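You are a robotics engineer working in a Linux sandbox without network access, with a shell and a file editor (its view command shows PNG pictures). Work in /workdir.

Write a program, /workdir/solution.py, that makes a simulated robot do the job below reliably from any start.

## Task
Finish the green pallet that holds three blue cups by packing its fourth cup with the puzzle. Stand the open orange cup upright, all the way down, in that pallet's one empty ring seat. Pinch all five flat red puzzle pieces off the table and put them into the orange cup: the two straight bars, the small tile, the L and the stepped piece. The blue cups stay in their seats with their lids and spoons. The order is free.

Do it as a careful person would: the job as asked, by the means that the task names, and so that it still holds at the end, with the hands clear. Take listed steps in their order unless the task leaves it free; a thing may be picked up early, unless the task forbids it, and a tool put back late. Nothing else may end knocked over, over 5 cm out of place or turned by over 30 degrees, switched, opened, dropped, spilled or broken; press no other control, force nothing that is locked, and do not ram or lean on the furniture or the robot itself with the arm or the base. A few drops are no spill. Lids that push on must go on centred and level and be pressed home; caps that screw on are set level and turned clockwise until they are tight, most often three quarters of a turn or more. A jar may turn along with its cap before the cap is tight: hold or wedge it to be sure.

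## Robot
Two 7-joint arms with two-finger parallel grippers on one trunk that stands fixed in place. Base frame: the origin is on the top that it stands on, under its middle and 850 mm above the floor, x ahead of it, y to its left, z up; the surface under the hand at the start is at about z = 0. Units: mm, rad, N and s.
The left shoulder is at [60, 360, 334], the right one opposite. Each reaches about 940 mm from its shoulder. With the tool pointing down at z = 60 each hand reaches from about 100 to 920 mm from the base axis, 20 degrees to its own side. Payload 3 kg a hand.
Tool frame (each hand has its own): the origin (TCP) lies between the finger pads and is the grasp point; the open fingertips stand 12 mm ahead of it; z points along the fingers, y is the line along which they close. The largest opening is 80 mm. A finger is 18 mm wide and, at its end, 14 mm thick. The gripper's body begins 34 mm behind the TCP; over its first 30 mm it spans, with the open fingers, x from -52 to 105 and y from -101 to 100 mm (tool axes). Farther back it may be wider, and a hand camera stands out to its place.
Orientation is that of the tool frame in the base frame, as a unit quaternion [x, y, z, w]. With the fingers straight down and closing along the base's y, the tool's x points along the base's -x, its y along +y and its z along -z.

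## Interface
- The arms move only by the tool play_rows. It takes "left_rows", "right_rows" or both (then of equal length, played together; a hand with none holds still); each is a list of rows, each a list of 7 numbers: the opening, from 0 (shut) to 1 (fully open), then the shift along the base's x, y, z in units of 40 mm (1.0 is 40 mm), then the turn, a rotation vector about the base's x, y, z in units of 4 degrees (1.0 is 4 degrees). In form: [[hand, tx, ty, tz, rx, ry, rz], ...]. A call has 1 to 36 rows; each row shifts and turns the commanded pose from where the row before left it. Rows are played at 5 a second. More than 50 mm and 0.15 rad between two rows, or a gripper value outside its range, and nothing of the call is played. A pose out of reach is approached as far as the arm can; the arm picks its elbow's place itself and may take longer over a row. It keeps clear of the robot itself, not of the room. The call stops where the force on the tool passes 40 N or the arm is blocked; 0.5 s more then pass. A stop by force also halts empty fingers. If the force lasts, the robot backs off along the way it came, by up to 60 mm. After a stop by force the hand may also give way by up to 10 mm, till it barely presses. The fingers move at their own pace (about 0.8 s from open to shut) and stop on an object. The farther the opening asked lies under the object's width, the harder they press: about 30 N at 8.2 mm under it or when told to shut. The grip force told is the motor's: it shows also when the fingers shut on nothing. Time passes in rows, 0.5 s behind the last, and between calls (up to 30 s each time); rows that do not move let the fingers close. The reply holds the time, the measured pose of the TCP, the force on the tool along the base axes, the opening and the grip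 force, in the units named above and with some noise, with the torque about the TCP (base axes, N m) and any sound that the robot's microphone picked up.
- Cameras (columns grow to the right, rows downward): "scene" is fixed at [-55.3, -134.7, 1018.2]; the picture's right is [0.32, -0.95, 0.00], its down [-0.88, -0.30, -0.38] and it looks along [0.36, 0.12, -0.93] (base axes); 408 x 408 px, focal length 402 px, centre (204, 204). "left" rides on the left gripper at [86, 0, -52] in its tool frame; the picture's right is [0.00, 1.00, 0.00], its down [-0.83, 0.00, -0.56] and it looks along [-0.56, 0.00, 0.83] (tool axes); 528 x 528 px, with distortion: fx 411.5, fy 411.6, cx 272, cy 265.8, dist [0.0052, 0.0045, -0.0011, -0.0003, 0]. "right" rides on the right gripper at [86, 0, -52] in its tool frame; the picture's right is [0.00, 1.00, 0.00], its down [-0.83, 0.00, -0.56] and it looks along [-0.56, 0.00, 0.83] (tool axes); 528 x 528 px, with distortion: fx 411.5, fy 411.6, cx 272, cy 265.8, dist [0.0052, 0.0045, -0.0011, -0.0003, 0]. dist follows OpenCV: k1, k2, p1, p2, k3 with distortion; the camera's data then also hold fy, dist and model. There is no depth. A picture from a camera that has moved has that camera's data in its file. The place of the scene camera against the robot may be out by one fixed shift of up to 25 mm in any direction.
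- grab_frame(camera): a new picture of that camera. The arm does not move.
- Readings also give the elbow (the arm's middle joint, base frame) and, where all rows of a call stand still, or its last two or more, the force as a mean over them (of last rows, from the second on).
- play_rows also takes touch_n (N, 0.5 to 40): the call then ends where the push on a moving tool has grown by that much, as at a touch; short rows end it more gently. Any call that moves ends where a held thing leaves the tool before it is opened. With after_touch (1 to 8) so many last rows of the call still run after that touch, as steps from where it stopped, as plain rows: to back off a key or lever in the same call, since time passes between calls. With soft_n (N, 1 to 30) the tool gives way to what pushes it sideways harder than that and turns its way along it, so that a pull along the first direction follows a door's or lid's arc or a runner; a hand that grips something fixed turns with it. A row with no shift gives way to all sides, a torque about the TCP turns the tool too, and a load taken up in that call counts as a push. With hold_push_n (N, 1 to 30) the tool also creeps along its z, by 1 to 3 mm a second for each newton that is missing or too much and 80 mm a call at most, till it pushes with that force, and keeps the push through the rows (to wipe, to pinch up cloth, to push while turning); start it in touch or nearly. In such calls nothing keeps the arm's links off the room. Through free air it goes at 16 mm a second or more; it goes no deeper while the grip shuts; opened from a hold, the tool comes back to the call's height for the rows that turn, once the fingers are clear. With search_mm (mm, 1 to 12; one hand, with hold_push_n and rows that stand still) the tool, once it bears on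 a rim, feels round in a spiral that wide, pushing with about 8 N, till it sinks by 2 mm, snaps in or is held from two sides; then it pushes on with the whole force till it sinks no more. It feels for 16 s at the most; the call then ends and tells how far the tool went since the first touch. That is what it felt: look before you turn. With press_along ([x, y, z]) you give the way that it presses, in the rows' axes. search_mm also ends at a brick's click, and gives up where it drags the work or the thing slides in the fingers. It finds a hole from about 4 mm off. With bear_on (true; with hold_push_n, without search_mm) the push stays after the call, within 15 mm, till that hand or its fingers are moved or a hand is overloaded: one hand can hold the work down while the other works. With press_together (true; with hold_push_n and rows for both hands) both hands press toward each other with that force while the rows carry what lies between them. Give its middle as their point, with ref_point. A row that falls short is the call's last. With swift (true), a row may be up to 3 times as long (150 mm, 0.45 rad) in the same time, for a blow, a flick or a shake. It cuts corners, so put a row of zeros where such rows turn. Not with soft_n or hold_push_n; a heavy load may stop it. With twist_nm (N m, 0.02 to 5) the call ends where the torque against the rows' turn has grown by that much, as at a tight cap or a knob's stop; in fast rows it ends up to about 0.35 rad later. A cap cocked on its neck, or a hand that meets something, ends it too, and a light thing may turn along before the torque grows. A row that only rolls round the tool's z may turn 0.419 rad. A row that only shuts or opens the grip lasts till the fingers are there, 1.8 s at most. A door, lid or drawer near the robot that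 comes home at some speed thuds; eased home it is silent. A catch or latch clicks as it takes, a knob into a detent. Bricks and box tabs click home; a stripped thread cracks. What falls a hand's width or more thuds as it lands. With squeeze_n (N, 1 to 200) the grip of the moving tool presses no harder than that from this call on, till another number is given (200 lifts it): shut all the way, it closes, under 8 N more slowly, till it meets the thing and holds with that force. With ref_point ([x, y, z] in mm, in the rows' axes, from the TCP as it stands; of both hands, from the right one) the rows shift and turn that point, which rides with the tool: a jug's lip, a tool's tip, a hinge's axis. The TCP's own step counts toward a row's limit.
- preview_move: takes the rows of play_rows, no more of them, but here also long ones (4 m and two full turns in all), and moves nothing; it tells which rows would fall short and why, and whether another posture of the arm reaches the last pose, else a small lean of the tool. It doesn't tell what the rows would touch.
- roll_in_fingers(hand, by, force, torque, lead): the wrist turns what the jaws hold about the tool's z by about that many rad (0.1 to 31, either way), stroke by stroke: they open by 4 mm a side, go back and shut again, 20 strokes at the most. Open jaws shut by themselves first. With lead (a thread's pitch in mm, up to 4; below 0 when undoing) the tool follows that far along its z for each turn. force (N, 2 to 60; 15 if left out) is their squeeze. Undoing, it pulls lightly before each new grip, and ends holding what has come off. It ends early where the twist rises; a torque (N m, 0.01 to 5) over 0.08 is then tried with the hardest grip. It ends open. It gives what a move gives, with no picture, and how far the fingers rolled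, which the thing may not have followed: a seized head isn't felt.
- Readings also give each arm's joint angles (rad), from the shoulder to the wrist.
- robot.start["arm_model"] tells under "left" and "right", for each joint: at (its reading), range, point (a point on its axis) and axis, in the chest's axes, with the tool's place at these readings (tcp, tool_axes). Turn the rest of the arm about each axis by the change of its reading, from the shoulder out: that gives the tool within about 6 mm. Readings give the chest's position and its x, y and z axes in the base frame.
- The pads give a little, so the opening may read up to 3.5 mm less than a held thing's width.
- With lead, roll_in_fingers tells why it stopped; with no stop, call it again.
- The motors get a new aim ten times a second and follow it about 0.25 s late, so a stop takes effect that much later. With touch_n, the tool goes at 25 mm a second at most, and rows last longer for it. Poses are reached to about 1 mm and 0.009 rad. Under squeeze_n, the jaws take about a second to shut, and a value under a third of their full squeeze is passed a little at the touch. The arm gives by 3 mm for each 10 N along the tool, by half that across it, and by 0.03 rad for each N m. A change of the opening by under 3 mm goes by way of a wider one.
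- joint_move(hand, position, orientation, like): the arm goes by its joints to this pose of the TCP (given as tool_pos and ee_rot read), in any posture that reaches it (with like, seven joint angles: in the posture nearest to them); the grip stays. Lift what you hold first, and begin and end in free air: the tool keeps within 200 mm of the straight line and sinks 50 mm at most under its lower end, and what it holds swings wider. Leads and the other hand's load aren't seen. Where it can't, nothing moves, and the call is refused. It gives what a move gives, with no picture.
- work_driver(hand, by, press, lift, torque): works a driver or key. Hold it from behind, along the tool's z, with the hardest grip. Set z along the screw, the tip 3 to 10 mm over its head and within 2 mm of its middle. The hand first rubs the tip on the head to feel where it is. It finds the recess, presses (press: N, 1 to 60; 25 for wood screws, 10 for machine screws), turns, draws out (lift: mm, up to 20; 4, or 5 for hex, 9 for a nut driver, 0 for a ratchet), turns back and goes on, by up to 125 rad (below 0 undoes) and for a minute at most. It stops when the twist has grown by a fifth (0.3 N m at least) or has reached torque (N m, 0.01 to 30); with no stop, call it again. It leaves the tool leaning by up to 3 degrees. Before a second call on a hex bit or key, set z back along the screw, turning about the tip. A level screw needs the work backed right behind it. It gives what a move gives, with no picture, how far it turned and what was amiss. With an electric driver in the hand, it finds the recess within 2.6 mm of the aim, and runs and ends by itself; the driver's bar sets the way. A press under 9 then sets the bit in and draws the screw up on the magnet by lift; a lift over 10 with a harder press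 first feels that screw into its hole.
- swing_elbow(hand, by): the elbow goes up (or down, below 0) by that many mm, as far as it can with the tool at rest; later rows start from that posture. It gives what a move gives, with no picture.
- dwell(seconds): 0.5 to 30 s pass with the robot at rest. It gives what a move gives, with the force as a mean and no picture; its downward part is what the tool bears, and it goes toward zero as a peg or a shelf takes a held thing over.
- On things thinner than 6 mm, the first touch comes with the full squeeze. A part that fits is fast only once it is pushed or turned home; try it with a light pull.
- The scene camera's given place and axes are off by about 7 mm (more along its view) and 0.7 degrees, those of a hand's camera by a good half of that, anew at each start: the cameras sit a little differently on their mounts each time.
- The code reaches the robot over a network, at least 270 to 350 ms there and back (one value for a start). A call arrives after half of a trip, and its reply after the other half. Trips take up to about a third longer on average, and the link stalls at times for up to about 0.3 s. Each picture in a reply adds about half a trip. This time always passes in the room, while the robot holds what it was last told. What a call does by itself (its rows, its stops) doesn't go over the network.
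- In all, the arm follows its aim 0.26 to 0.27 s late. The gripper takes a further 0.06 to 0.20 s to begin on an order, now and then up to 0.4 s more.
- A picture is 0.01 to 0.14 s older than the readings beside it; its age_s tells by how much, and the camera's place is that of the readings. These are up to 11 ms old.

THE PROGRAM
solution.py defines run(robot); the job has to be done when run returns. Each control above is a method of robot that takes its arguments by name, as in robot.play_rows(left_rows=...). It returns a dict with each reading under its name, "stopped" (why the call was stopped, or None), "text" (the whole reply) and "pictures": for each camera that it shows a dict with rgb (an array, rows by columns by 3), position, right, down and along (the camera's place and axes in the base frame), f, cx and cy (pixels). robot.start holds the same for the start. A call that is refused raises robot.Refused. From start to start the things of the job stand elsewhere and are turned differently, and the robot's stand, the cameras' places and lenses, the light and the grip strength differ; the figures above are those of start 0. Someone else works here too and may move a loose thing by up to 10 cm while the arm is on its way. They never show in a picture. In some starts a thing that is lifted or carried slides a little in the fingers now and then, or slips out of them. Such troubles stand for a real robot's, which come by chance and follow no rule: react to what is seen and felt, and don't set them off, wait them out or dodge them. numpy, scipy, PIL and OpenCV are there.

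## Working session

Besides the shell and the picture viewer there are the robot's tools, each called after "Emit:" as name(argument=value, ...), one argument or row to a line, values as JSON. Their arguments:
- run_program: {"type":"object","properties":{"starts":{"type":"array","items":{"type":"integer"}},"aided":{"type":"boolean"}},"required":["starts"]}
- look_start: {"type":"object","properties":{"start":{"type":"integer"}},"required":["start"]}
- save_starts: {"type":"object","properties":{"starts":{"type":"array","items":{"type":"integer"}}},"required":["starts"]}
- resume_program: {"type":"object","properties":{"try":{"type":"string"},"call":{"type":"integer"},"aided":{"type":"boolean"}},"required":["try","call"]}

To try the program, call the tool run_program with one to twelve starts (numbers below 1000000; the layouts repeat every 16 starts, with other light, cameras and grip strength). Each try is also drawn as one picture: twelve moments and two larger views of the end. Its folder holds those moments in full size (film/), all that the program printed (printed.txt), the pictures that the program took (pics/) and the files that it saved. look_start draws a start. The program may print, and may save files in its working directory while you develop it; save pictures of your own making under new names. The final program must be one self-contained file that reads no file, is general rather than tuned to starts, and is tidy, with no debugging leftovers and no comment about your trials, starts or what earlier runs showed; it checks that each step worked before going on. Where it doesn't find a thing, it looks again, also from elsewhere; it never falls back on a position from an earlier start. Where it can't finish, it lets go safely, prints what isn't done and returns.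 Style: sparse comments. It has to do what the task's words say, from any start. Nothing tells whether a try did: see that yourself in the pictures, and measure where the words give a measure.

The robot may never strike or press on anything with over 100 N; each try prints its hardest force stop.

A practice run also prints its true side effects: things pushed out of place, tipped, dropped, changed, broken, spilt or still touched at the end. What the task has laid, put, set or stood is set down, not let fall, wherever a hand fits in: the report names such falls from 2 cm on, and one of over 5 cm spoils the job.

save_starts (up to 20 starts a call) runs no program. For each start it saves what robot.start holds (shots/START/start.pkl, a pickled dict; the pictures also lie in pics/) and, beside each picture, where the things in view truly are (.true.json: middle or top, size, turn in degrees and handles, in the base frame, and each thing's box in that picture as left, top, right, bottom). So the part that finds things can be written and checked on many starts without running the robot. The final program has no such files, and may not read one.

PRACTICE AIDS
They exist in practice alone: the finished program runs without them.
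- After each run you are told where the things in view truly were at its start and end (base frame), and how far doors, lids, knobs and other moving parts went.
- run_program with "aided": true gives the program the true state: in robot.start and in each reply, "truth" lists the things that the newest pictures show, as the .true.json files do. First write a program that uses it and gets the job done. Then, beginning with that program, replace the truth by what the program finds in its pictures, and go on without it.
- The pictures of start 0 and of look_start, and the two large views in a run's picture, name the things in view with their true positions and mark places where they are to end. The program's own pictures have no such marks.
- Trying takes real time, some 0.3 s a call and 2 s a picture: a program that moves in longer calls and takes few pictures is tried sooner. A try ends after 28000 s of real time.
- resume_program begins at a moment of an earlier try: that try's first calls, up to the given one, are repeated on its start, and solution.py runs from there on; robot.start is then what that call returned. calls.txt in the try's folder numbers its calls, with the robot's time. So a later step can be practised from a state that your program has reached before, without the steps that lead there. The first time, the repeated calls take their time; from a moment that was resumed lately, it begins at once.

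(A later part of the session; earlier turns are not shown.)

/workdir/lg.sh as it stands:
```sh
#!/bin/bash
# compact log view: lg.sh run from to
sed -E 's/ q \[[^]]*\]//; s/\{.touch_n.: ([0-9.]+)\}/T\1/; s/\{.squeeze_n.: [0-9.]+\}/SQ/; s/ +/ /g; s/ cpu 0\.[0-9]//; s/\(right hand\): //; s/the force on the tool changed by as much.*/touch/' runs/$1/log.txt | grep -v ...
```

Emit:
run_program(
  starts=[0,2,3,6,8,9,13,14],
  aided=true,
)

```text
start 0: the program ran to its end; ended at 1276 s after 545 calls; force stops 0; side effects: none; picture: runs/015_start0/film.png
truly, at the start (base frame, mm): cup middle [215.0, -57.0, 48.0], turned -48.0 degrees; loaded pallet front right seat top [239.0, 119.0, 27.0], turned -45.0 degrees; L-shaped puzzle piece middle [339.0, -80.0, 3.0], turned 62.0 degrees; stepped puzzle piece middle [397.0, -428.0, 3.0], turned -162.0 degrees; puzzle tile middle [378.0, -284.0, 3.0], turned -159.0 degrees; puzzle bar middle [497.0, -67.0, 3.0], turned -164.0 degrees; puzzle bar middle [562.0, -218.0, 3.0], turned -25.0 degrees; coffee spoon middle [367.0, 193.0, 92.0], turned -21.0 degrees; lid stopper middle [318.0, 183.0, 131.0], turned to 0.0 degrees (shut 0.0, open 80.0); cup lid middle [320.0, 204.0, 119.0], turned -9.0 degrees; cup middle [327.0, 199.0, 75.0], turned -9.0 degrees; cup pallet middle [569.0, -498.0, 25.0], turned -45.0 degrees; puzzle tile middle [336.0, -237.0, 3.0], turned -45.0 degrees; lid stopper middle [260.0, 275.0, 131.0], turned to 0.0 degrees (shut 0.0, open 80.0); cup lid middle [242.0, 275.0, 119.0], turned 119.0 degrees; cup lid middle [163.0, 191.0, 119.0], turned -174.0 degrees
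truly, at the end (base frame, mm): cup middle [247.0, 120.0, 75.0], turned 13.0 degrees; loaded pallet front right seat top [239.0, 119.0, 27.0], turned -45.0 degrees; L-shaped puzzle piece middle [239.0, 118.0, 51.0], turned -135.0 degrees; puzzle tile middle [240.0, 112.0, 42.0], turned -85.0 degrees; puzzle bar middle [367.0, 21.0, 3.0], turned -122.0 degrees; puzzle bar middle [345.0, -8.0, 7.0], turned -138.0 degrees; lid stopper middle [318.0, 183.0, 131.0], turned to 0.0 degrees (shut 0.0, open 80.0); coffee spoon middle [366.0, 193.0, 92.0], turned -17.0 degrees; cup lid middle [320.0, 204.0, 119.0], turned -9.0 degrees; cup middle [327.0, 199.0, 75.0], turned -9.0 degrees; cup lid middle [163.0, 191.0, 119.0], turned -174.0 degrees; lid stopper middle [157.0, 210.0, 131.0], turned to 0.0 degrees (shut 0.0, open 80.0); lid stopper middle [260.0, 275.0, 131.0], turned to 0.0 degrees (shut 0.0, open 80.0); cup lid middle [242.0, 275.0, 119.0], turned 119.0 degrees; coffee spoon middle [115.0, 189.0, 92.0], turned 178.0 degrees; cup middle [155.0, 193.0, 75.0], turned -174.0 degrees
truly, parts that move: lid stopper turns from 0 (shut) to 80 (open) degrees: 0 at the start, 0 to 0 on the way, 0 at the end; lid stopper turns from 0 (shut) to 80 (open) degrees: 0 at the start, 0 to 0 on the way, 0 at the end; lid stopper turns from 0 (shut) to 80 (open) degrees: 0 at the start, 0 to 0 on the way, 0 at the end; lid stopper turns from 0 (shut) to 80 (open) degrees: 0 at the start, 0 to 0 on the way, 0 at the end
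Setback: dropped on purpose
Setback: dropped on purpose
Setback: dropped on purpose
Setback: dropped on purpose
Setback: the fingers touched something above the piece's foot
Setback: the fingers touched something above the piece's foot
Setback: the bar does not stay in its place
Setback: the bar does not stay in its place
Setback: the bar does not stay in its place
Setback: the bar does not stay in its place
Setback: the piece is not squarely between the fingers
Not done: only 3 of 5 red pieces were seen going into the cup.

start 2: the program ran to its end; ended at 581 s after 230 calls; force stops 0; side effects: none; picture: runs/015_start2/film.png
truly, at the start (base frame, mm): cup middle [411.0, -6.0, 48.0], turned -152.0 degrees; loaded pallet front right seat top [453.0, 234.0, 27.0], turned -90.0 degrees; L-shaped puzzle piece middle [376.0, -303.0, 3.0], turned 3.0 degrees; stepped puzzle piece middle [203.0, -235.0, 3.0], turned -72.0 degrees; puzzle tile middle [577.0, -353.0, 3.0], turned 100.0 degrees; puzzle bar middle [409.0, -185.0, 3.0], turned 133.0 degrees; puzzle bar middle [386.0, -420.0, 3.0], turned -36.0 degrees; coffee spoon middle [596.0, 196.0, 92.0], turned -66.0 degrees; lid stopper middle [555.0, 224.0, 131.0], turned to 0.0 degrees (shut 0.0, open 80.0); suction tool middle [525.0, -558.0, 60.0], turned -152.0 degrees; cup lid middle [570.0, 237.0, 119.0], turned -54.0 degrees; cup middle [572.0, 228.0, 75.0], turned -54.0 degrees; cup pallet middle [250.0, -555.0, 25.0], turned -90.0 degrees; cup lid middle [450.0, 338.0, 119.0], turned 141.0 degrees
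truly, at the end (base frame, mm): cup middle [353.0, 220.0, 41.0], turned -105.0 degrees; loaded pallet front right seat top [453.0, 234.0, 27.0], turned -90.0 degrees; puzzle tile middle [577.0, -353.0, 3.0], turned 100.0 degrees; coffee spoon middle [415.0, 371.0, 92.0], turned 129.0 degrees; cup lid middle [450.0, 338.0, 119.0], turned 141.0 degrees; lid stopper middle [459.0, 357.0, 131.0], turned to 0.0 degrees (shut 0.0, open 80.0); cup middle [446.0, 346.0, 75.0], turned 141.0 degrees; lid stopper middle [555.0, 224.0, 131.0], turned to 0.0 degrees (shut 0.0, open 80.0); cup lid middle [565.0, 342.0, 119.0], turned 74.0 degrees; cup lid middle [570.0, 237.0, 119.0], turned -54.0 degrees; lid stopper middle [578.0, 329.0, 131.0], turned to 0.0 degrees (shut 0.0, open 80.0); coffee spoon middle [580.0, 388.0, 92.0], turned 62.0 degrees; coffee spoon middle [596.0, 196.0, 92.0], turned -66.0 degrees; cup middle [569.0, 350.0, 75.0], turned 74.0 degrees; cup middle [572.0, 228.0, 75.0], turned -54.0 degrees; cup pallet middle [510.0, 288.0, 25.0], turned -90.0 degrees
truly, parts that move: lid stopper turns from 0 (shut) to 80 (open) degrees: 0 at the start, 0 to 0 on the way, 0 at the end; lid stopper turns from 0 (shut) to 80 (open) degrees: 0 at the start, 0 to 0 on the way, 0 at the end; lid stopper turns from 0 (shut) to 80 (open) degrees: 0 at the start, 0 to 0 on the way, 0 at the end; lid stopper turns from 0 (shut) to 80 (open) degrees: 0 at the start, 0 to 0 on the way, 0 at the end
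Setback: dropped on purpose
Setback: no way to carry the cup was found
Setback: no way to carry the cup was found
Setback: no way to carry the cup was found
Setback: no way to carry the cup was found
Setback: no way to carry the cup was found
Not done: the orange cup does not stand in its seat.
Not done: only 0 of 5 red pieces were seen going into the cup.

start 3: the program ran to its end; ended at 691 s after 262 calls; force stops 0; side effects: none; picture: runs/015_start3/film.png
truly, at the start (base frame, mm): cup middle [361.0, -57.0, 48.0], turned 176.0 degrees; loaded pallet front right seat top [421.0, 190.0, 27.0], turned -90.0 degrees; L-shaped puzzle piece middle [429.0, -175.0, 3.0], turned 5.0 degrees; stepped puzzle piece middle [567.0, -439.0, 3.0], turned -136.0 degrees; puzzle tile middle [389.0, -439.0, 3.0], turned -7.0 degrees; puzzle bar middle [464.0, -402.0, 3.0], turned 133.0 degrees; puzzle bar middle [367.0, -207.0, 3.0], turned -5.0 degrees; suction tool middle [524.0, -558.0, 60.0], turned -152.0 degrees; coffee spoon middle [564.0, 152.0, 92.0], turned -66.0 degrees; lid stopper middle [523.0, 179.0, 131.0], turned to 0.0 degrees (shut 0.0, open 80.0); cup lid middle [538.0, 193.0, 119.0], turned -54.0 degrees; cup middle [540.0, 184.0, 75.0], turned -54.0 degrees; lid stopper middle [546.0, 285.0, 131.0], turned to 0.0 degrees (shut 0.0, open 80.0); cup pallet middle [250.0, -555.0, 25.0], turned -90.0 degrees; cup lid middle [533.0, 298.0, 119.0], turned 74.0 degrees; cup middle [537.0, 305.0, 75.0], turned 74.0 degrees
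truly, at the end (base frame, mm): cup middle [411.0, 190.0, 75.0], turned -180.0 degrees; loaded pallet front right seat top [421.0, 190.0, 27.0], turned -90.0 degrees; L-shaped puzzle piece middle [420.0, 190.0, 55.0], turned -109.0 degrees; stepped puzzle piece middle [419.0, 191.0, 37.0], turned -79.0 degrees; puzzle tile middle [421.0, 192.0, 43.0], turned 63.0 degrees; puzzle bar middle [417.0, 156.0, 6.0], turned 140.0 degrees; puzzle bar middle [421.0, 192.0, 49.0], turned 43.0 degrees; lid stopper middle [523.0, 179.0, 131.0], turned to 0.0 degrees (shut 0.0, open 80.0); cup lid middle [538.0, 193.0, 119.0], turned -54.0 degrees; cup lid middle [419.0, 294.0, 119.0], turned 141.0 degrees; lid stopper middle [427.0, 313.0, 131.0], turned to 0.0 degrees (shut 0.0, open 80.0); coffee spoon middle [564.0, 152.0, 92.0], turned -62.0 degrees; lid stopper middle [546.0, 285.0, 131.0], turned to 0.0 degrees (shut 0.0, open 80.0); cup lid middle [533.0, 298.0, 119.0], turned 74.0 degrees; coffee spoon middle [383.0, 327.0, 92.0], turned 133.0 degrees; cup middle [540.0, 184.0, 75.0], turned -54.0 degrees
truly, parts that move: lid stopper turns from 0 (shut) to 80 (open) degrees: 0 at the start, 0 to 0 on the way, 0 at the end; lid stopper turns from 0 (shut) to 80 (open) degrees: 0 at the start, 0 to 0 on the way, 0 at the end; lid stopper turns from 0 (shut) to 80 (open) degrees: 0 at the start, 0 to 0 on the way, 0 at the end; lid stopper turns from 0 (shut) to 80 (open) degrees: 0 at the start, 0 to 0 on the way, 0 at the end
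Setback: dropped on purpose
Setback: dropped on purpose
Setback: dropped on purpose
Setback: dropped on purpose
Not done: only 4 of 5 red pieces were seen going into the cup.

start 6: the program ran to its end; ended at 580 s after 189 calls; force stops 0; side effects: none; picture: runs/015_start6/film.png
truly, at the start (base frame, mm): cup middle [404.0, -40.0, 48.0], turned 22.0 degrees; loaded pallet front right seat top [453.0, 245.0, 27.0], turned -90.0 degrees; L-shaped puzzle piece middle [370.0, -383.0, 3.0], turned -73.0 degrees; stepped puzzle piece middle [293.0, -297.0, 3.0], turned -27.0 degrees; puzzle tile middle [587.0, -335.0, 3.0], turned -161.0 degrees; puzzle bar middle [571.0, -142.0, 3.0], turned -138.0 degrees; puzzle bar middle [509.0, -437.0, 3.0], turned 18.0 degrees; coffee spoon middle [596.0, 207.0, 92.0], turned -66.0 degrees; lid stopper middle [555.0, 235.0, 131.0], turned to 0.0 degrees (shut 0.0, open 80.0); cup lid middle [570.0, 248.0, 119.0], turned -54.0 degrees; suction tool middle [525.0, -608.0, 60.0], turned -152.0 degrees; cup middle [572.0, 239.0, 75.0], turned -54.0 degrees; lid stopper middle [578.0, 340.0, 131.0], turned to 0.0 degrees (shut 0.0, open 80.0); cup lid middle [565.0, 353.0, 119.0], turned 74.0 degrees; cup pallet middle [250.0, -605.0, 25.0], turned -90.0 degrees; cup lid middle [450.0, 349.0, 119.0], turned 141.0 degrees
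truly, at the end (base frame, mm): cup middle [411.0, 149.0, 35.0], turned 103.0 degrees; loaded pallet front right seat top [453.0, 245.0, 27.0], turned -90.0 degrees; L-shaped puzzle piece middle [370.0, -383.0, 3.0], turned -73.0 degrees; stepped puzzle piece middle [293.0, -297.0, 3.0], turned -27.0 degrees; puzzle tile middle [587.0, -335.0, 3.0], turned -161.0 degrees; puzzle bar middle [571.0, -142.0, 3.0], turned -138.0 degrees; puzzle bar middle [509.0, -437.0, 3.0], turned 18.0 degrees; lid stopper middle [555.0, 235.0, 131.0], turned to 0.0 degrees (shut 0.0, open 80.0); coffee spoon middle [596.0, 207.0, 92.0], turned -66.0 degrees; cup lid middle [570.0, 248.0, 119.0], turned -54.0 degrees; cup middle [572.0, 239.0, 75.0], turned -54.0 degrees; cup lid middle [565.0, 353.0, 119.0], turned 74.0 degrees; cup lid middle [450.0, 349.0, 119.0], turned 141.0 degrees; lid stopper middle [459.0, 368.0, 131.0], turned to 0.0 degrees (shut 0.0, open 80.0); cup middle [569.0, 361.0, 75.0], turned 74.0 degrees; cup pallet middle [510.0, 299.0, 25.0], turned -90.0 degrees
truly, parts that move: lid stopper turns from 0 (shut) to 80 (open) degrees: 0 at the start, 0 to 0 on the way, 0 at the end; lid stopper turns from 0 (shut) to 80 (open) degrees: 0 at the start, 0 to 0 on the way, 0 at the end; lid stopper turns from 0 (shut) to 80 (open) degrees: 0 at the start, 0 to 0 on the way, 0 at the end; lid stopper turns from 0 (shut) to 80 (open) degrees: 0 at the start, 0 to 0 on the way, 0 at the end
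Setback: dropped on purpose
Setback: a move ended early (None)
Setback: a move ended early (stopped in row 24 (right hand): the held thing left the tool; the commanded pose is now the measured one)
Setback: no way to carry the cup was found
Setback: no way to carry the cup was found
Setback: no way to carry the cup was found
Not done: the orange cup does not stand in its seat.
Not done: only 0 of 5 red pieces were seen going into the cup.

start 8: the program ran to its end; ended at 999 s after 388 calls; force stops 0; side effects: none; picture: runs/015_start8/film.png
truly, at the start (base frame, mm): cup middle [340.0, -17.0, 48.0], turned -20.0 degrees; loaded pallet front right seat top [398.0, 140.0, 27.0], turned -90.0 degrees; L-shaped puzzle piece middle [527.0, -392.0, 3.0], turned -143.0 degrees; stepped puzzle piece middle [398.0, -217.0, 3.0], turned 116.0 degrees; puzzle tile middle [393.0, -402.0, 3.0], turned -134.0 degrees; puzzle bar middle [444.0, -333.0, 3.0], turned 169.0 degrees; puzzle bar middle [530.0, -289.0, 3.0], turned -86.0 degrees; coffee spoon middle [541.0, 102.0, 92.0], turned -66.0 degrees; lid stopper middle [500.0, 130.0, 131.0], turned to 0.0 degrees (shut 0.0, open 80.0); cup lid middle [515.0, 143.0, 119.0], turned -54.0 degrees; lid stopper middle [523.0, 235.0, 131.0], turned to 0.0 degrees (shut 0.0, open 80.0); cup middle [517.0, 134.0, 75.0], turned -54.0 degrees; cup lid middle [510.0, 248.0, 119.0], turned 74.0 degrees; suction tool middle [525.0, -608.0, 60.0], turned -152.0 degrees; cup lid middle [395.0, 244.0, 119.0], turned 141.0 degrees; lid stopper middle [404.0, 263.0, 131.0], turned to 0.0 degrees (shut 0.0, open 80.0)
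truly, at the end (base frame, mm): cup middle [401.0, 134.0, 75.0], turned -74.0 degrees; L-shaped puzzle piece middle [403.0, 143.0, 44.0], turned -93.0 degrees; stepped puzzle piece middle [389.0, 93.0, 3.0], turned -155.0 degrees; puzzle bar middle [403.0, 146.0, 54.0], turned -130.0 degrees; puzzle bar middle [391.0, 141.0, 51.0], turned -87.0 degrees; lid stopper middle [500.0, 130.0, 131.0], turned to 0.0 degrees (shut 0.0, open 80.0); cup lid middle [515.0, 143.0, 119.0], turned -54.0 degrees
truly, parts that move: lid stopper turns from 0 (shut) to 80 (open) degrees: 0 at the start, 0 to 0 on the way, 0 at the end; lid stopper turns from 0 (shut) to 80 (open) degrees: 0 at the start, 0 to 0 on the way, 0 at the end; lid stopper turns from 0 (shut) to 80 (open) degrees: 0 at the start, 0 to 0 on the way, 0 at the end; lid stopper turns from 0 (shut) to 80 (open) degrees: 0 at the start, 0 to 0 on the way, 0 at the end
Setback: dropped on purpose
Setback: the cup's wall did not come between the fingers
Setback: dropped on purpose
Setback: dropped on purpose
Setback: dropped on purpose
Setback: a move ended early (stopped in row 21 (right hand): the held thing left the tool; the commanded pose is now the measured one)
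Setback: the hand cannot get at the stepped piece
Setback: the hand cannot get at the stepped piece
Setback: the hand cannot get at the stepped piece
Setback: the hand cannot get at the stepped piece
Setback: the hand cannot get at the stepped piece
Setback: the hand cannot get at the stepped piece
Setback: the hand cannot get at the stepped piece
Setback: the hand cannot get at the stepped piece
Not done: only 4 of 5 red pieces were seen going into the cup.

start 9: the program ran to its end; ended at 1155 s after 464 calls; force stops 0; side effects: none; picture: runs/015_start9/film.png
truly, at the start (base frame, mm): cup middle [229.0, -54.0, 48.0], turned 108.0 degrees; loaded pallet front right seat top [366.0, 140.0, 27.0], turned -90.0 degrees; L-shaped puzzle piece middle [373.0, -283.0, 3.0], turned 161.0 degrees; stepped puzzle piece middle [542.0, -425.0, 3.0], turned -176.0 degrees; puzzle tile middle [346.0, -601.0, 3.0], turned -127.0 degrees; puzzle bar middle [446.0, -88.0, 3.0], turned 119.0 degrees; puzzle bar middle [384.0, -208.0, 3.0], turned -29.0 degrees; coffee spoon middle [509.0, 102.0, 92.0], turned -66.0 degrees; lid stopper middle [468.0, 129.0, 131.0], turned to 0.0 degrees (shut 0.0, open 80.0); cup lid middle [483.0, 143.0, 119.0], turned -54.0 degrees; cup middle [485.0, 134.0, 75.0], turned -54.0 degrees; cup lid middle [364.0, 244.0, 119.0], turned 141.0 degrees; suction tool middle [474.0, -608.0, 60.0], turned -152.0 degrees; cup pallet middle [423.0, 194.0, 25.0], turned -90.0 degrees; cup middle [359.0, 252.0, 75.0], turned 141.0 degrees
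truly, at the end (base frame, mm): cup middle [372.0, 147.0, 75.0], turned 44.0 degrees; loaded pallet front right seat top [366.0, 141.0, 27.0], turned -90.0 degrees; L-shaped puzzle piece middle [352.0, 141.0, 72.0], turned 19.0 degrees; stepped puzzle piece middle [366.0, 141.0, 37.0], turned -147.0 degrees; puzzle tile middle [362.0, 137.0, 42.0], turned -27.0 degrees; puzzle bar middle [360.0, 138.0, 48.0], turned -64.0 degrees; puzzle bar middle [373.0, 147.0, 52.0], turned 109.0 degrees; lid stopper middle [468.0, 129.0, 131.0], turned to 0.0 degrees (shut 0.0, open 80.0); cup lid middle [483.0, 143.0, 119.0], turned -54.0 degrees; cup lid middle [364.0, 244.0, 119.0], turned 141.0 degrees; lid stopper middle [372.0, 263.0, 131.0], turned to 0.0 degrees (shut 0.0, open 80.0); coffee spoon middle [509.0, 102.0, 92.0], turned -61.0 degrees; lid stopper middle [491.0, 235.0, 131.0], turned to 0.0 degrees (shut 0.0, open 80.0); cup lid middle [478.0, 248.0, 119.0], turned 74.0 degrees; coffee spoon middle [329.0, 277.0, 92.0], turned 134.0 degrees; cup middle [485.0, 134.0, 75.0], turned -54.0 degrees
truly, parts that move: lid stopper turns from 0 (shut) to 80 (open) degrees: 0 at the start, 0 to 0 on the way, 0 at the end; lid stopper turns from 0 (shut) to 80 (open) degrees: 0 at the start, 0 to 0 on the way, 0 at the end; lid stopper turns from 0 (shut) to 80 (open) degrees: 0 at the start, 0 to 0 on the way, 0 at the end; lid stopper turns from 0 (shut) to 80 (open) degrees: 0 at the start, 0 to 0 on the way, 0 at the end
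Setback: the cup's wall did not come between the fingers
Setback: dropped on purpose
Setback: the cup does not stand on the table
Setback: a move ended early (stopped in row 14 (right hand): the held thing left the tool; the commanded pose is now the measured one)
Setback: no way to carry the cup was found
Setback: dropped on purpose
Setback: dropped on purpose
Setback: dropped on purpose
Done: the cup is seated and holds the five red pieces.

start 13: the program ran to its end; ended at 636 s after 246 calls; force stops 0; side effects: none; picture: runs/015_start13/film.png
truly, at the start (base frame, mm): cup middle [278.0, -65.0, 48.0], turned -92.0 degrees; L-shaped puzzle piece middle [329.0, -321.0, 3.0], turned 64.0 degrees; stepped puzzle piece middle [470.0, -405.0, 3.0], turned -172.0 degrees; puzzle tile middle [528.0, -280.0, 3.0], turned -156.0 degrees; puzzle bar middle [381.0, -296.0, 3.0], turned 89.0 degrees; puzzle bar middle [455.0, -474.0, 3.0], turned -67.0 degrees; coffee spoon middle [546.0, 53.0, 92.0], turned -66.0 degrees; lid stopper middle [505.0, 81.0, 131.0], turned to 0.0 degrees (shut 0.0, open 80.0); cup lid middle [520.0, 94.0, 119.0], turned -54.0 degrees; cup middle [522.0, 85.0, 75.0], turned -54.0 degrees; cup lid middle [400.0, 195.0, 119.0], turned 141.0 degrees; cup pallet middle [460.0, 145.0, 25.0], turned -90.0 degrees; suction tool middle [475.0, -608.0, 60.0], turned -152.0 degrees; cup middle [396.0, 203.0, 75.0], turned 141.0 degrees
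truly, at the end (base frame, mm): cup middle [366.0, 48.0, 78.0], turned -74.0 degrees; loaded pallet front right seat top [403.0, 92.0, 27.0], turned -90.0 degrees; L-shaped puzzle piece middle [329.0, -321.0, 3.0], turned 64.0 degrees; stepped puzzle piece middle [470.0, -405.0, 3.0], turned -172.0 degrees; puzzle tile middle [528.0, -280.0, 3.0], turned -156.0 degrees; puzzle bar middle [381.0, -296.0, 3.0], turned 89.0 degrees; puzzle bar middle [455.0, -474.0, 3.0], turned -67.0 degrees; lid stopper middle [505.0, 81.0, 131.0], turned to 0.0 degrees (shut 0.0, open 80.0); cup lid middle [520.0, 94.0, 119.0], turned -54.0 degrees; coffee spoon middle [546.0, 53.0, 92.0], turned -65.0 degrees; lid stopper middle [528.0, 186.0, 131.0], turned to 0.0 degrees (shut 0.0, open 80.0); cup middle [522.0, 85.0, 75.0], turned -54.0 degrees; cup lid middle [400.0, 196.0, 119.0], turned 141.0 degrees; lid stopper middle [409.0, 214.0, 131.0], turned to 0.0 degrees (shut 0.0, open 80.0); cup lid middle [515.0, 199.0, 119.0], turned 74.0 degrees; coffee spoon middle [365.0, 228.0, 92.0], turned 131.0 degrees
truly, parts that move: lid stopper turns from 0 (shut) to 80 (open) degrees: 0 at the start, 0 to 0 on the way, 0 at the end; lid stopper turns from 0 (shut) to 80 (open) degrees: 0 at the start, 0 to 0 on the way, 0 at the end; lid stopper turns from 0 (shut) to 80 (open) degrees: 0 at the start, 0 to 0 on the way, 0 at the end; lid stopper turns from 0 (shut) to 80 (open) degrees: 0 at the start, 0 to 0 on the way, 0 at the end
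Setback: dropped on purpose
Not done: the orange cup does not stand in its seat.
Not done: only 0 of 5 red pieces were seen going into the cup.

start 14: the program ran to its end; ended at 1154 s after 461 calls; force stops 0; side effects: none; picture: runs/015_start14/film.png
truly, at the start (base frame, mm): cup middle [392.0, 98.0, 48.0], turned 74.0 degrees; loaded pallet front right seat top [453.0, 233.0, 27.0], turned -90.0 degrees; L-shaped puzzle piece middle [186.0, -181.0, 3.0], turned 94.0 degrees; stepped puzzle piece middle [338.0, -107.0, 3.0], turned -39.0 degrees; puzzle tile middle [450.0, -156.0, 3.0], turned -36.0 degrees; puzzle bar middle [604.0, -430.0, 3.0], turned 137.0 degrees; puzzle bar middle [452.0, -381.0, 3.0], turned -79.0 degrees; lid stopper middle [555.0, 222.0, 131.0], turned to 0.0 degrees (shut 0.0, open 80.0); coffee spoon middle [596.0, 195.0, 92.0], turned -66.0 degrees; cup lid middle [570.0, 236.0, 119.0], turned -54.0 degrees; cup middle [572.0, 227.0, 75.0], turned -54.0 degrees; lid stopper middle [578.0, 328.0, 131.0], turned to 0.0 degrees (shut 0.0, open 80.0); cup lid middle [565.0, 341.0, 119.0], turned 74.0 degrees; cup lid middle [451.0, 337.0, 119.0], turned 141.0 degrees; lid stopper middle [459.0, 356.0, 131.0], turned to 0.0 degrees (shut 0.0, open 80.0); suction tool middle [524.0, -558.0, 60.0], turned -152.0 degrees
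truly, at the end (base frame, mm): cup middle [462.0, 238.0, 75.0], turned 27.0 degrees; loaded pallet front right seat top [453.0, 233.0, 27.0], turned -90.0 degrees; L-shaped puzzle piece middle [450.0, 232.0, 44.0], turned 95.0 degrees; stepped puzzle piece middle [456.0, 234.0, 47.0], turned -28.0 degrees; puzzle tile middle [477.0, 144.0, 3.0], turned -23.0 degrees; puzzle bar middle [478.0, 172.0, 3.0], turned 162.0 degrees; puzzle bar middle [461.0, 239.0, 52.0], turned -56.0 degrees; lid stopper middle [555.0, 222.0, 131.0], turned to 0.0 degrees (shut 0.0, open 80.0); cup lid middle [570.0, 236.0, 119.0], turned -54.0 degrees; coffee spoon middle [596.0, 195.0, 92.0], turned -63.0 degrees; lid stopper middle [578.0, 328.0, 131.0], turned to 0.0 degrees (shut 0.0, open 80.0); cup middle [572.0, 227.0, 75.0], turned -54.0 degrees; cup lid middle [451.0, 337.0, 119.0], turned 141.0 degrees; lid stopper middle [459.0, 356.0, 131.0], turned to 0.0 degrees (shut 0.0, open 80.0); cup lid middle [565.0, 341.0, 119.0], turned 74.0 degrees; coffee spoon middle [415.0, 370.0, 92.0], turned 132.0 degrees
truly, parts that move: lid stopper turns from 0 (shut) to 80 (open) degrees: 0 at the start, 0 to 0 on the way, 0 at the end; lid stopper turns from 0 (shut) to 80 (open) degrees: 0 at the start, 0 to 0 on the way, 0 at the end; lid stopper turns from 0 (shut) to 80 (open) degrees: 0 at the start, 0 to 0 on the way, 0 at the end; lid stopper turns from 0 (shut) to 80 (open) degrees: 0 at the start, 0 to 0 on the way, 0 at the end
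Setback: the cup is not where it was
Setback: dropped on purpose
Setback: dropped on purpose
Setback: dropped on purpose
Setback: dropped on purpose
Setback: the hand cannot get at the bar
Setback: the hand cannot get at the bar
Setback: the hand cannot get at the bar
Setback: the hand cannot get at the bar
Setback: the hand cannot get at the bar
Setback: the hand cannot get at the bar
Setback: the hand cannot get at the bar
Setback: the hand cannot get at the bar
Not done: only 3 of 5 red pieces were seen going into the cup.
```

```bash
cd /workdir && cat > lq.sh <<'E'
#!/bin/bash
./lg.sh $1 $2 $3 ${4:-170} | grep -v -e "grab" -e "locate" -e flat_things -e "fit_rim () -> (0.[01]" -e "fit_rim () -> (-0" -e "cup () -> None" -e spot_sleeve -e "release_point" | awk '!(/play r/ && /gap (79|80)/ && !/STOP/)' | sed -E 's/^\[ *([0-9]+) [0-9]+s [0-9]+r\]/\1/; s/ cpu [0-9.]+//; s/ F \[[^]]*\]//'
E
chmod +x lq.sh; echo S9; ./lq.sh 015_start9 31 42; echo S14; ./lq.sh 015_start14 31 38 | head; echo S6; ./lq.sh 015_start6 40 125 | grep -v fit_piece | head -40; echo S9b;  ./lq.sh 015_start9 100 200 | grep -B7 "left the tool" | head -9
```

```text
S9
34 fit_rim () -> (0.72, [231.71 -61.12 95. ])
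34 find_standing_cup () -> Cup([231.7 -61.1 0. ] axis [0. 0. 1.] loop [-0.31 0.95 0. ] tilt 0.0)
35 preview every row is in reach
36 play r 13 [187.8 -51.8 157.7] [78. -0.1 -7.7] gap 31.5 
37 fit_rim () -> (0.79, [231.15 -61.32 95. ])
37 hover_over_cup () -> ([194.41 -53.51 83. 78. 0. -7.97], [329.41 131.37 110. 105. 0. -7.97])
38 play r 21 T2.0 [194.1 -53.1 82.7] [78. -0.1 -7.7] gap 31.5 
39 play r 3 SQ [194.1 -53.1 82.7] [78. -0.1 -7.7] gap 0.2 
40 play r 3 SQ [194.1 -53.1 82.7] [78. -0.1 -7.7] gap 31.7 
41 play r 7 [189.1 -51.9 157.6] [78. -0. -8.] gap 31.7 
41 !! grip_cup the cup's wall did not come between the fingers
41 !! move_cup the cup's wall did not come between the fingers
41 !! seat_cup the cup's wall did not come between the fingers
42 play r 4 [187. -50.2 330.3] [78. -0.1 -8.1] gap 31.7 
S14
34 fit_rim () -> (0.75, [389.73 90.71 95. ])
34 find_standing_cup () -> Cup([389.7 90.7 0. ] axis [0. 0. 1.] loop [0.26 0.97 0. ] tilt 0.0)
35 preview every row is in reach
36 play r 21 [368.6 53.1 157.3] [150. -0.1 -8. ] gap 32.5 
37 !! hover_over_cup the cup is not where it was
37 !! move_cup the cup is not where it was
37 !! seat_cup the cup is not where it was
38 play r 4 [368.9 52.6 330.6] [149.9 -0.1 -8. ] gap 32.5 
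S6
40 play r 6 [359.5 -46.7 147.6] [96.1 -0.1 -8.1] gap 4.1 
40 DROP cup back 95.12773457182452 [354.32 165.59 147. 120. 0. -7.97]
41 play r 14 [420.2 225.7 147.5] [119.9 0.3 -7.7] gap 0.0 
42 play r 4 [420.2 225.7 147.4] [119.9 0.3 -7.7] gap 0.0 
42 !! move_cup dropped on purpose
42 !! seat_cup dropped on purpose
43 play r 5 [420.9 226.2 328. ] [119.9 0.3 -7.7] gap 0.0 
61 find_fallen_cup () -> Cup([353. 190.3 25.1] axis [-0.96 -0.22 0.18] loop [ 0.28 -0.84 0.46] tilt 79.6)
61 survey () -> None
69 find_fallen_cup () -> Cup([352.4 189.7 27.5] axis [-0.96 -0.22 0.18] loop [-0.28 0.83 -0.49] tilt 79.9)
69 free_spot () -> [304.13 99.13 0. ]
70 preview every row is in reach
71 play r 36 [212.6 112.9 359.6] [-161.6 55.1 -3.2] gap 32.0 
72 play r 8 [212.2 113.5 85.5] [-162. 55.3 -3.3] gap 32.0 
72 !! hover_over_cup a move ended early (None)
72 !! move_cup a move ended early (None)
72 !! seat_cup a move ended early (None)
73 play r 6 [214.4 114.7 331.3] [-161.7 55. -3.2] gap 32.0 
91 find_fallen_cup () -> Cup([353. 190.5 24.6] axis [-0.96 -0.22 0.18] loop [-0.28 0.87 -0.41] tilt 79.6)
91 survey () -> None
99 find_fallen_cup () -> Cup([352.4 189.3 27.5] axis [-0.96 -0.22 0.18] loop [-0.27 0.85 -0.44] tilt 79.8)
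99 free_spot () -> [304.13 99.13 0. ]
100 preview every row is in reach
101 play r 36 [209.4 122.3 361.1] [-161.4 47. 14.8] gap 31.6 
102 play r 11 [215.5 117.3 82.9] [-144.1 52. 16.3] gap 31.6 
103 fit_held_cup () -> Cup([351.4 188.9 29.5] axis [-0.97 -0.21 0.16] loop [-0.26 0.86 -0.45] tilt 81.0)
103 hover_over_cup () -> ([278.21 134.38 50.58 215.79 51.98 16.43], [304.13 60.98 87.17 183.7 -24.74 -8.78])
104 play r 21 T2.0 [279.1 134.5 50.7] [-144.1 52. 16.3] gap 31.6 
105 play r 3 SQ [279.3 134.5 50.7] [-144.3 52. 16.4] gap 4.2 
106 play r 6 [278.8 134.3 113.1] [-144.3 51.9 16.5] gap 4.2 
107 play r 26 [303.7 64.5 148.7] [-174.1 -18.8 -7. ] gap 0.2 STOP stopped in row 24 the held thing left the tool; the commanded pose is n
107 !! move_cup a move ended early (stopped in row 24 the held thing left the tool; the commanded pose is now the measured one)
107 !! seat_cup a move ended early (stopped in row 24 the held thing left the tool; the commanded pose is now the measured one)
108 play r 5 [303.8 64.1 328.6] [-174.1 -18.7 -7. ] gap 0.2 
S9b
155 preview every row is in reach
156 play r 34 [222.2 67.4 89. ] [132.9 43.6 -8.1] gap 31.9 
157 fit_held_cup () -> Cup([326.9 -47.2 27.8] axis [-0.83 0.53 0.15] loop [-0.5 -0.63 -0.6 ] tilt 81.6)
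157 hover_over_cup () -> ([272.15 32.81 49.17 133.13 43.39 -8.15], [318.55 -57.08 88.83 129.45 -34.61 9.7 ])
158 play r 21 T2.0 [270.3 31.8 49.5] [133.3 43.6 -8. ] gap 31.9 
159 play r 3 SQ [270.7 30.9 49.3] [133.3 43.6 -8. ] gap 4.5 
160 play r 6 [271.8 32.6 115.8] [133.3 43.5 -8.1] gap 4.5 
161 play r 20 [303.1 -28.1 140.1] [130.8 -9. 3.6] gap 0.0 STOP stopped in row 14 the held thing left the tool; the commanded pose is now th
161 !! move_cup a move ended early (stopped in row 14 the held thing left the tool; the commanded pose is now the measured one)
```

```bash
cd /workdir; ls; wc -l main.py
```

```text
calib0.py
dev.py
dev_drop.py
e1.py
e2.py
e3.py
e4.py
e5.py
ed.py
geo.py
kin0.py
lg.sh
lib0.py
lq.sh
main.py
mk.sh
mont.py
ov.py
pics
pvsum.py
runs
s_only.py
shots
solution.py
start0
sweep.py
t1.py
t2.py
t3.py
t4.py
t5.py
t6.py
t7.py
t8.py
t_off.py
tl.py
tmp
tri.py
tri2.py
1307 main.py
```

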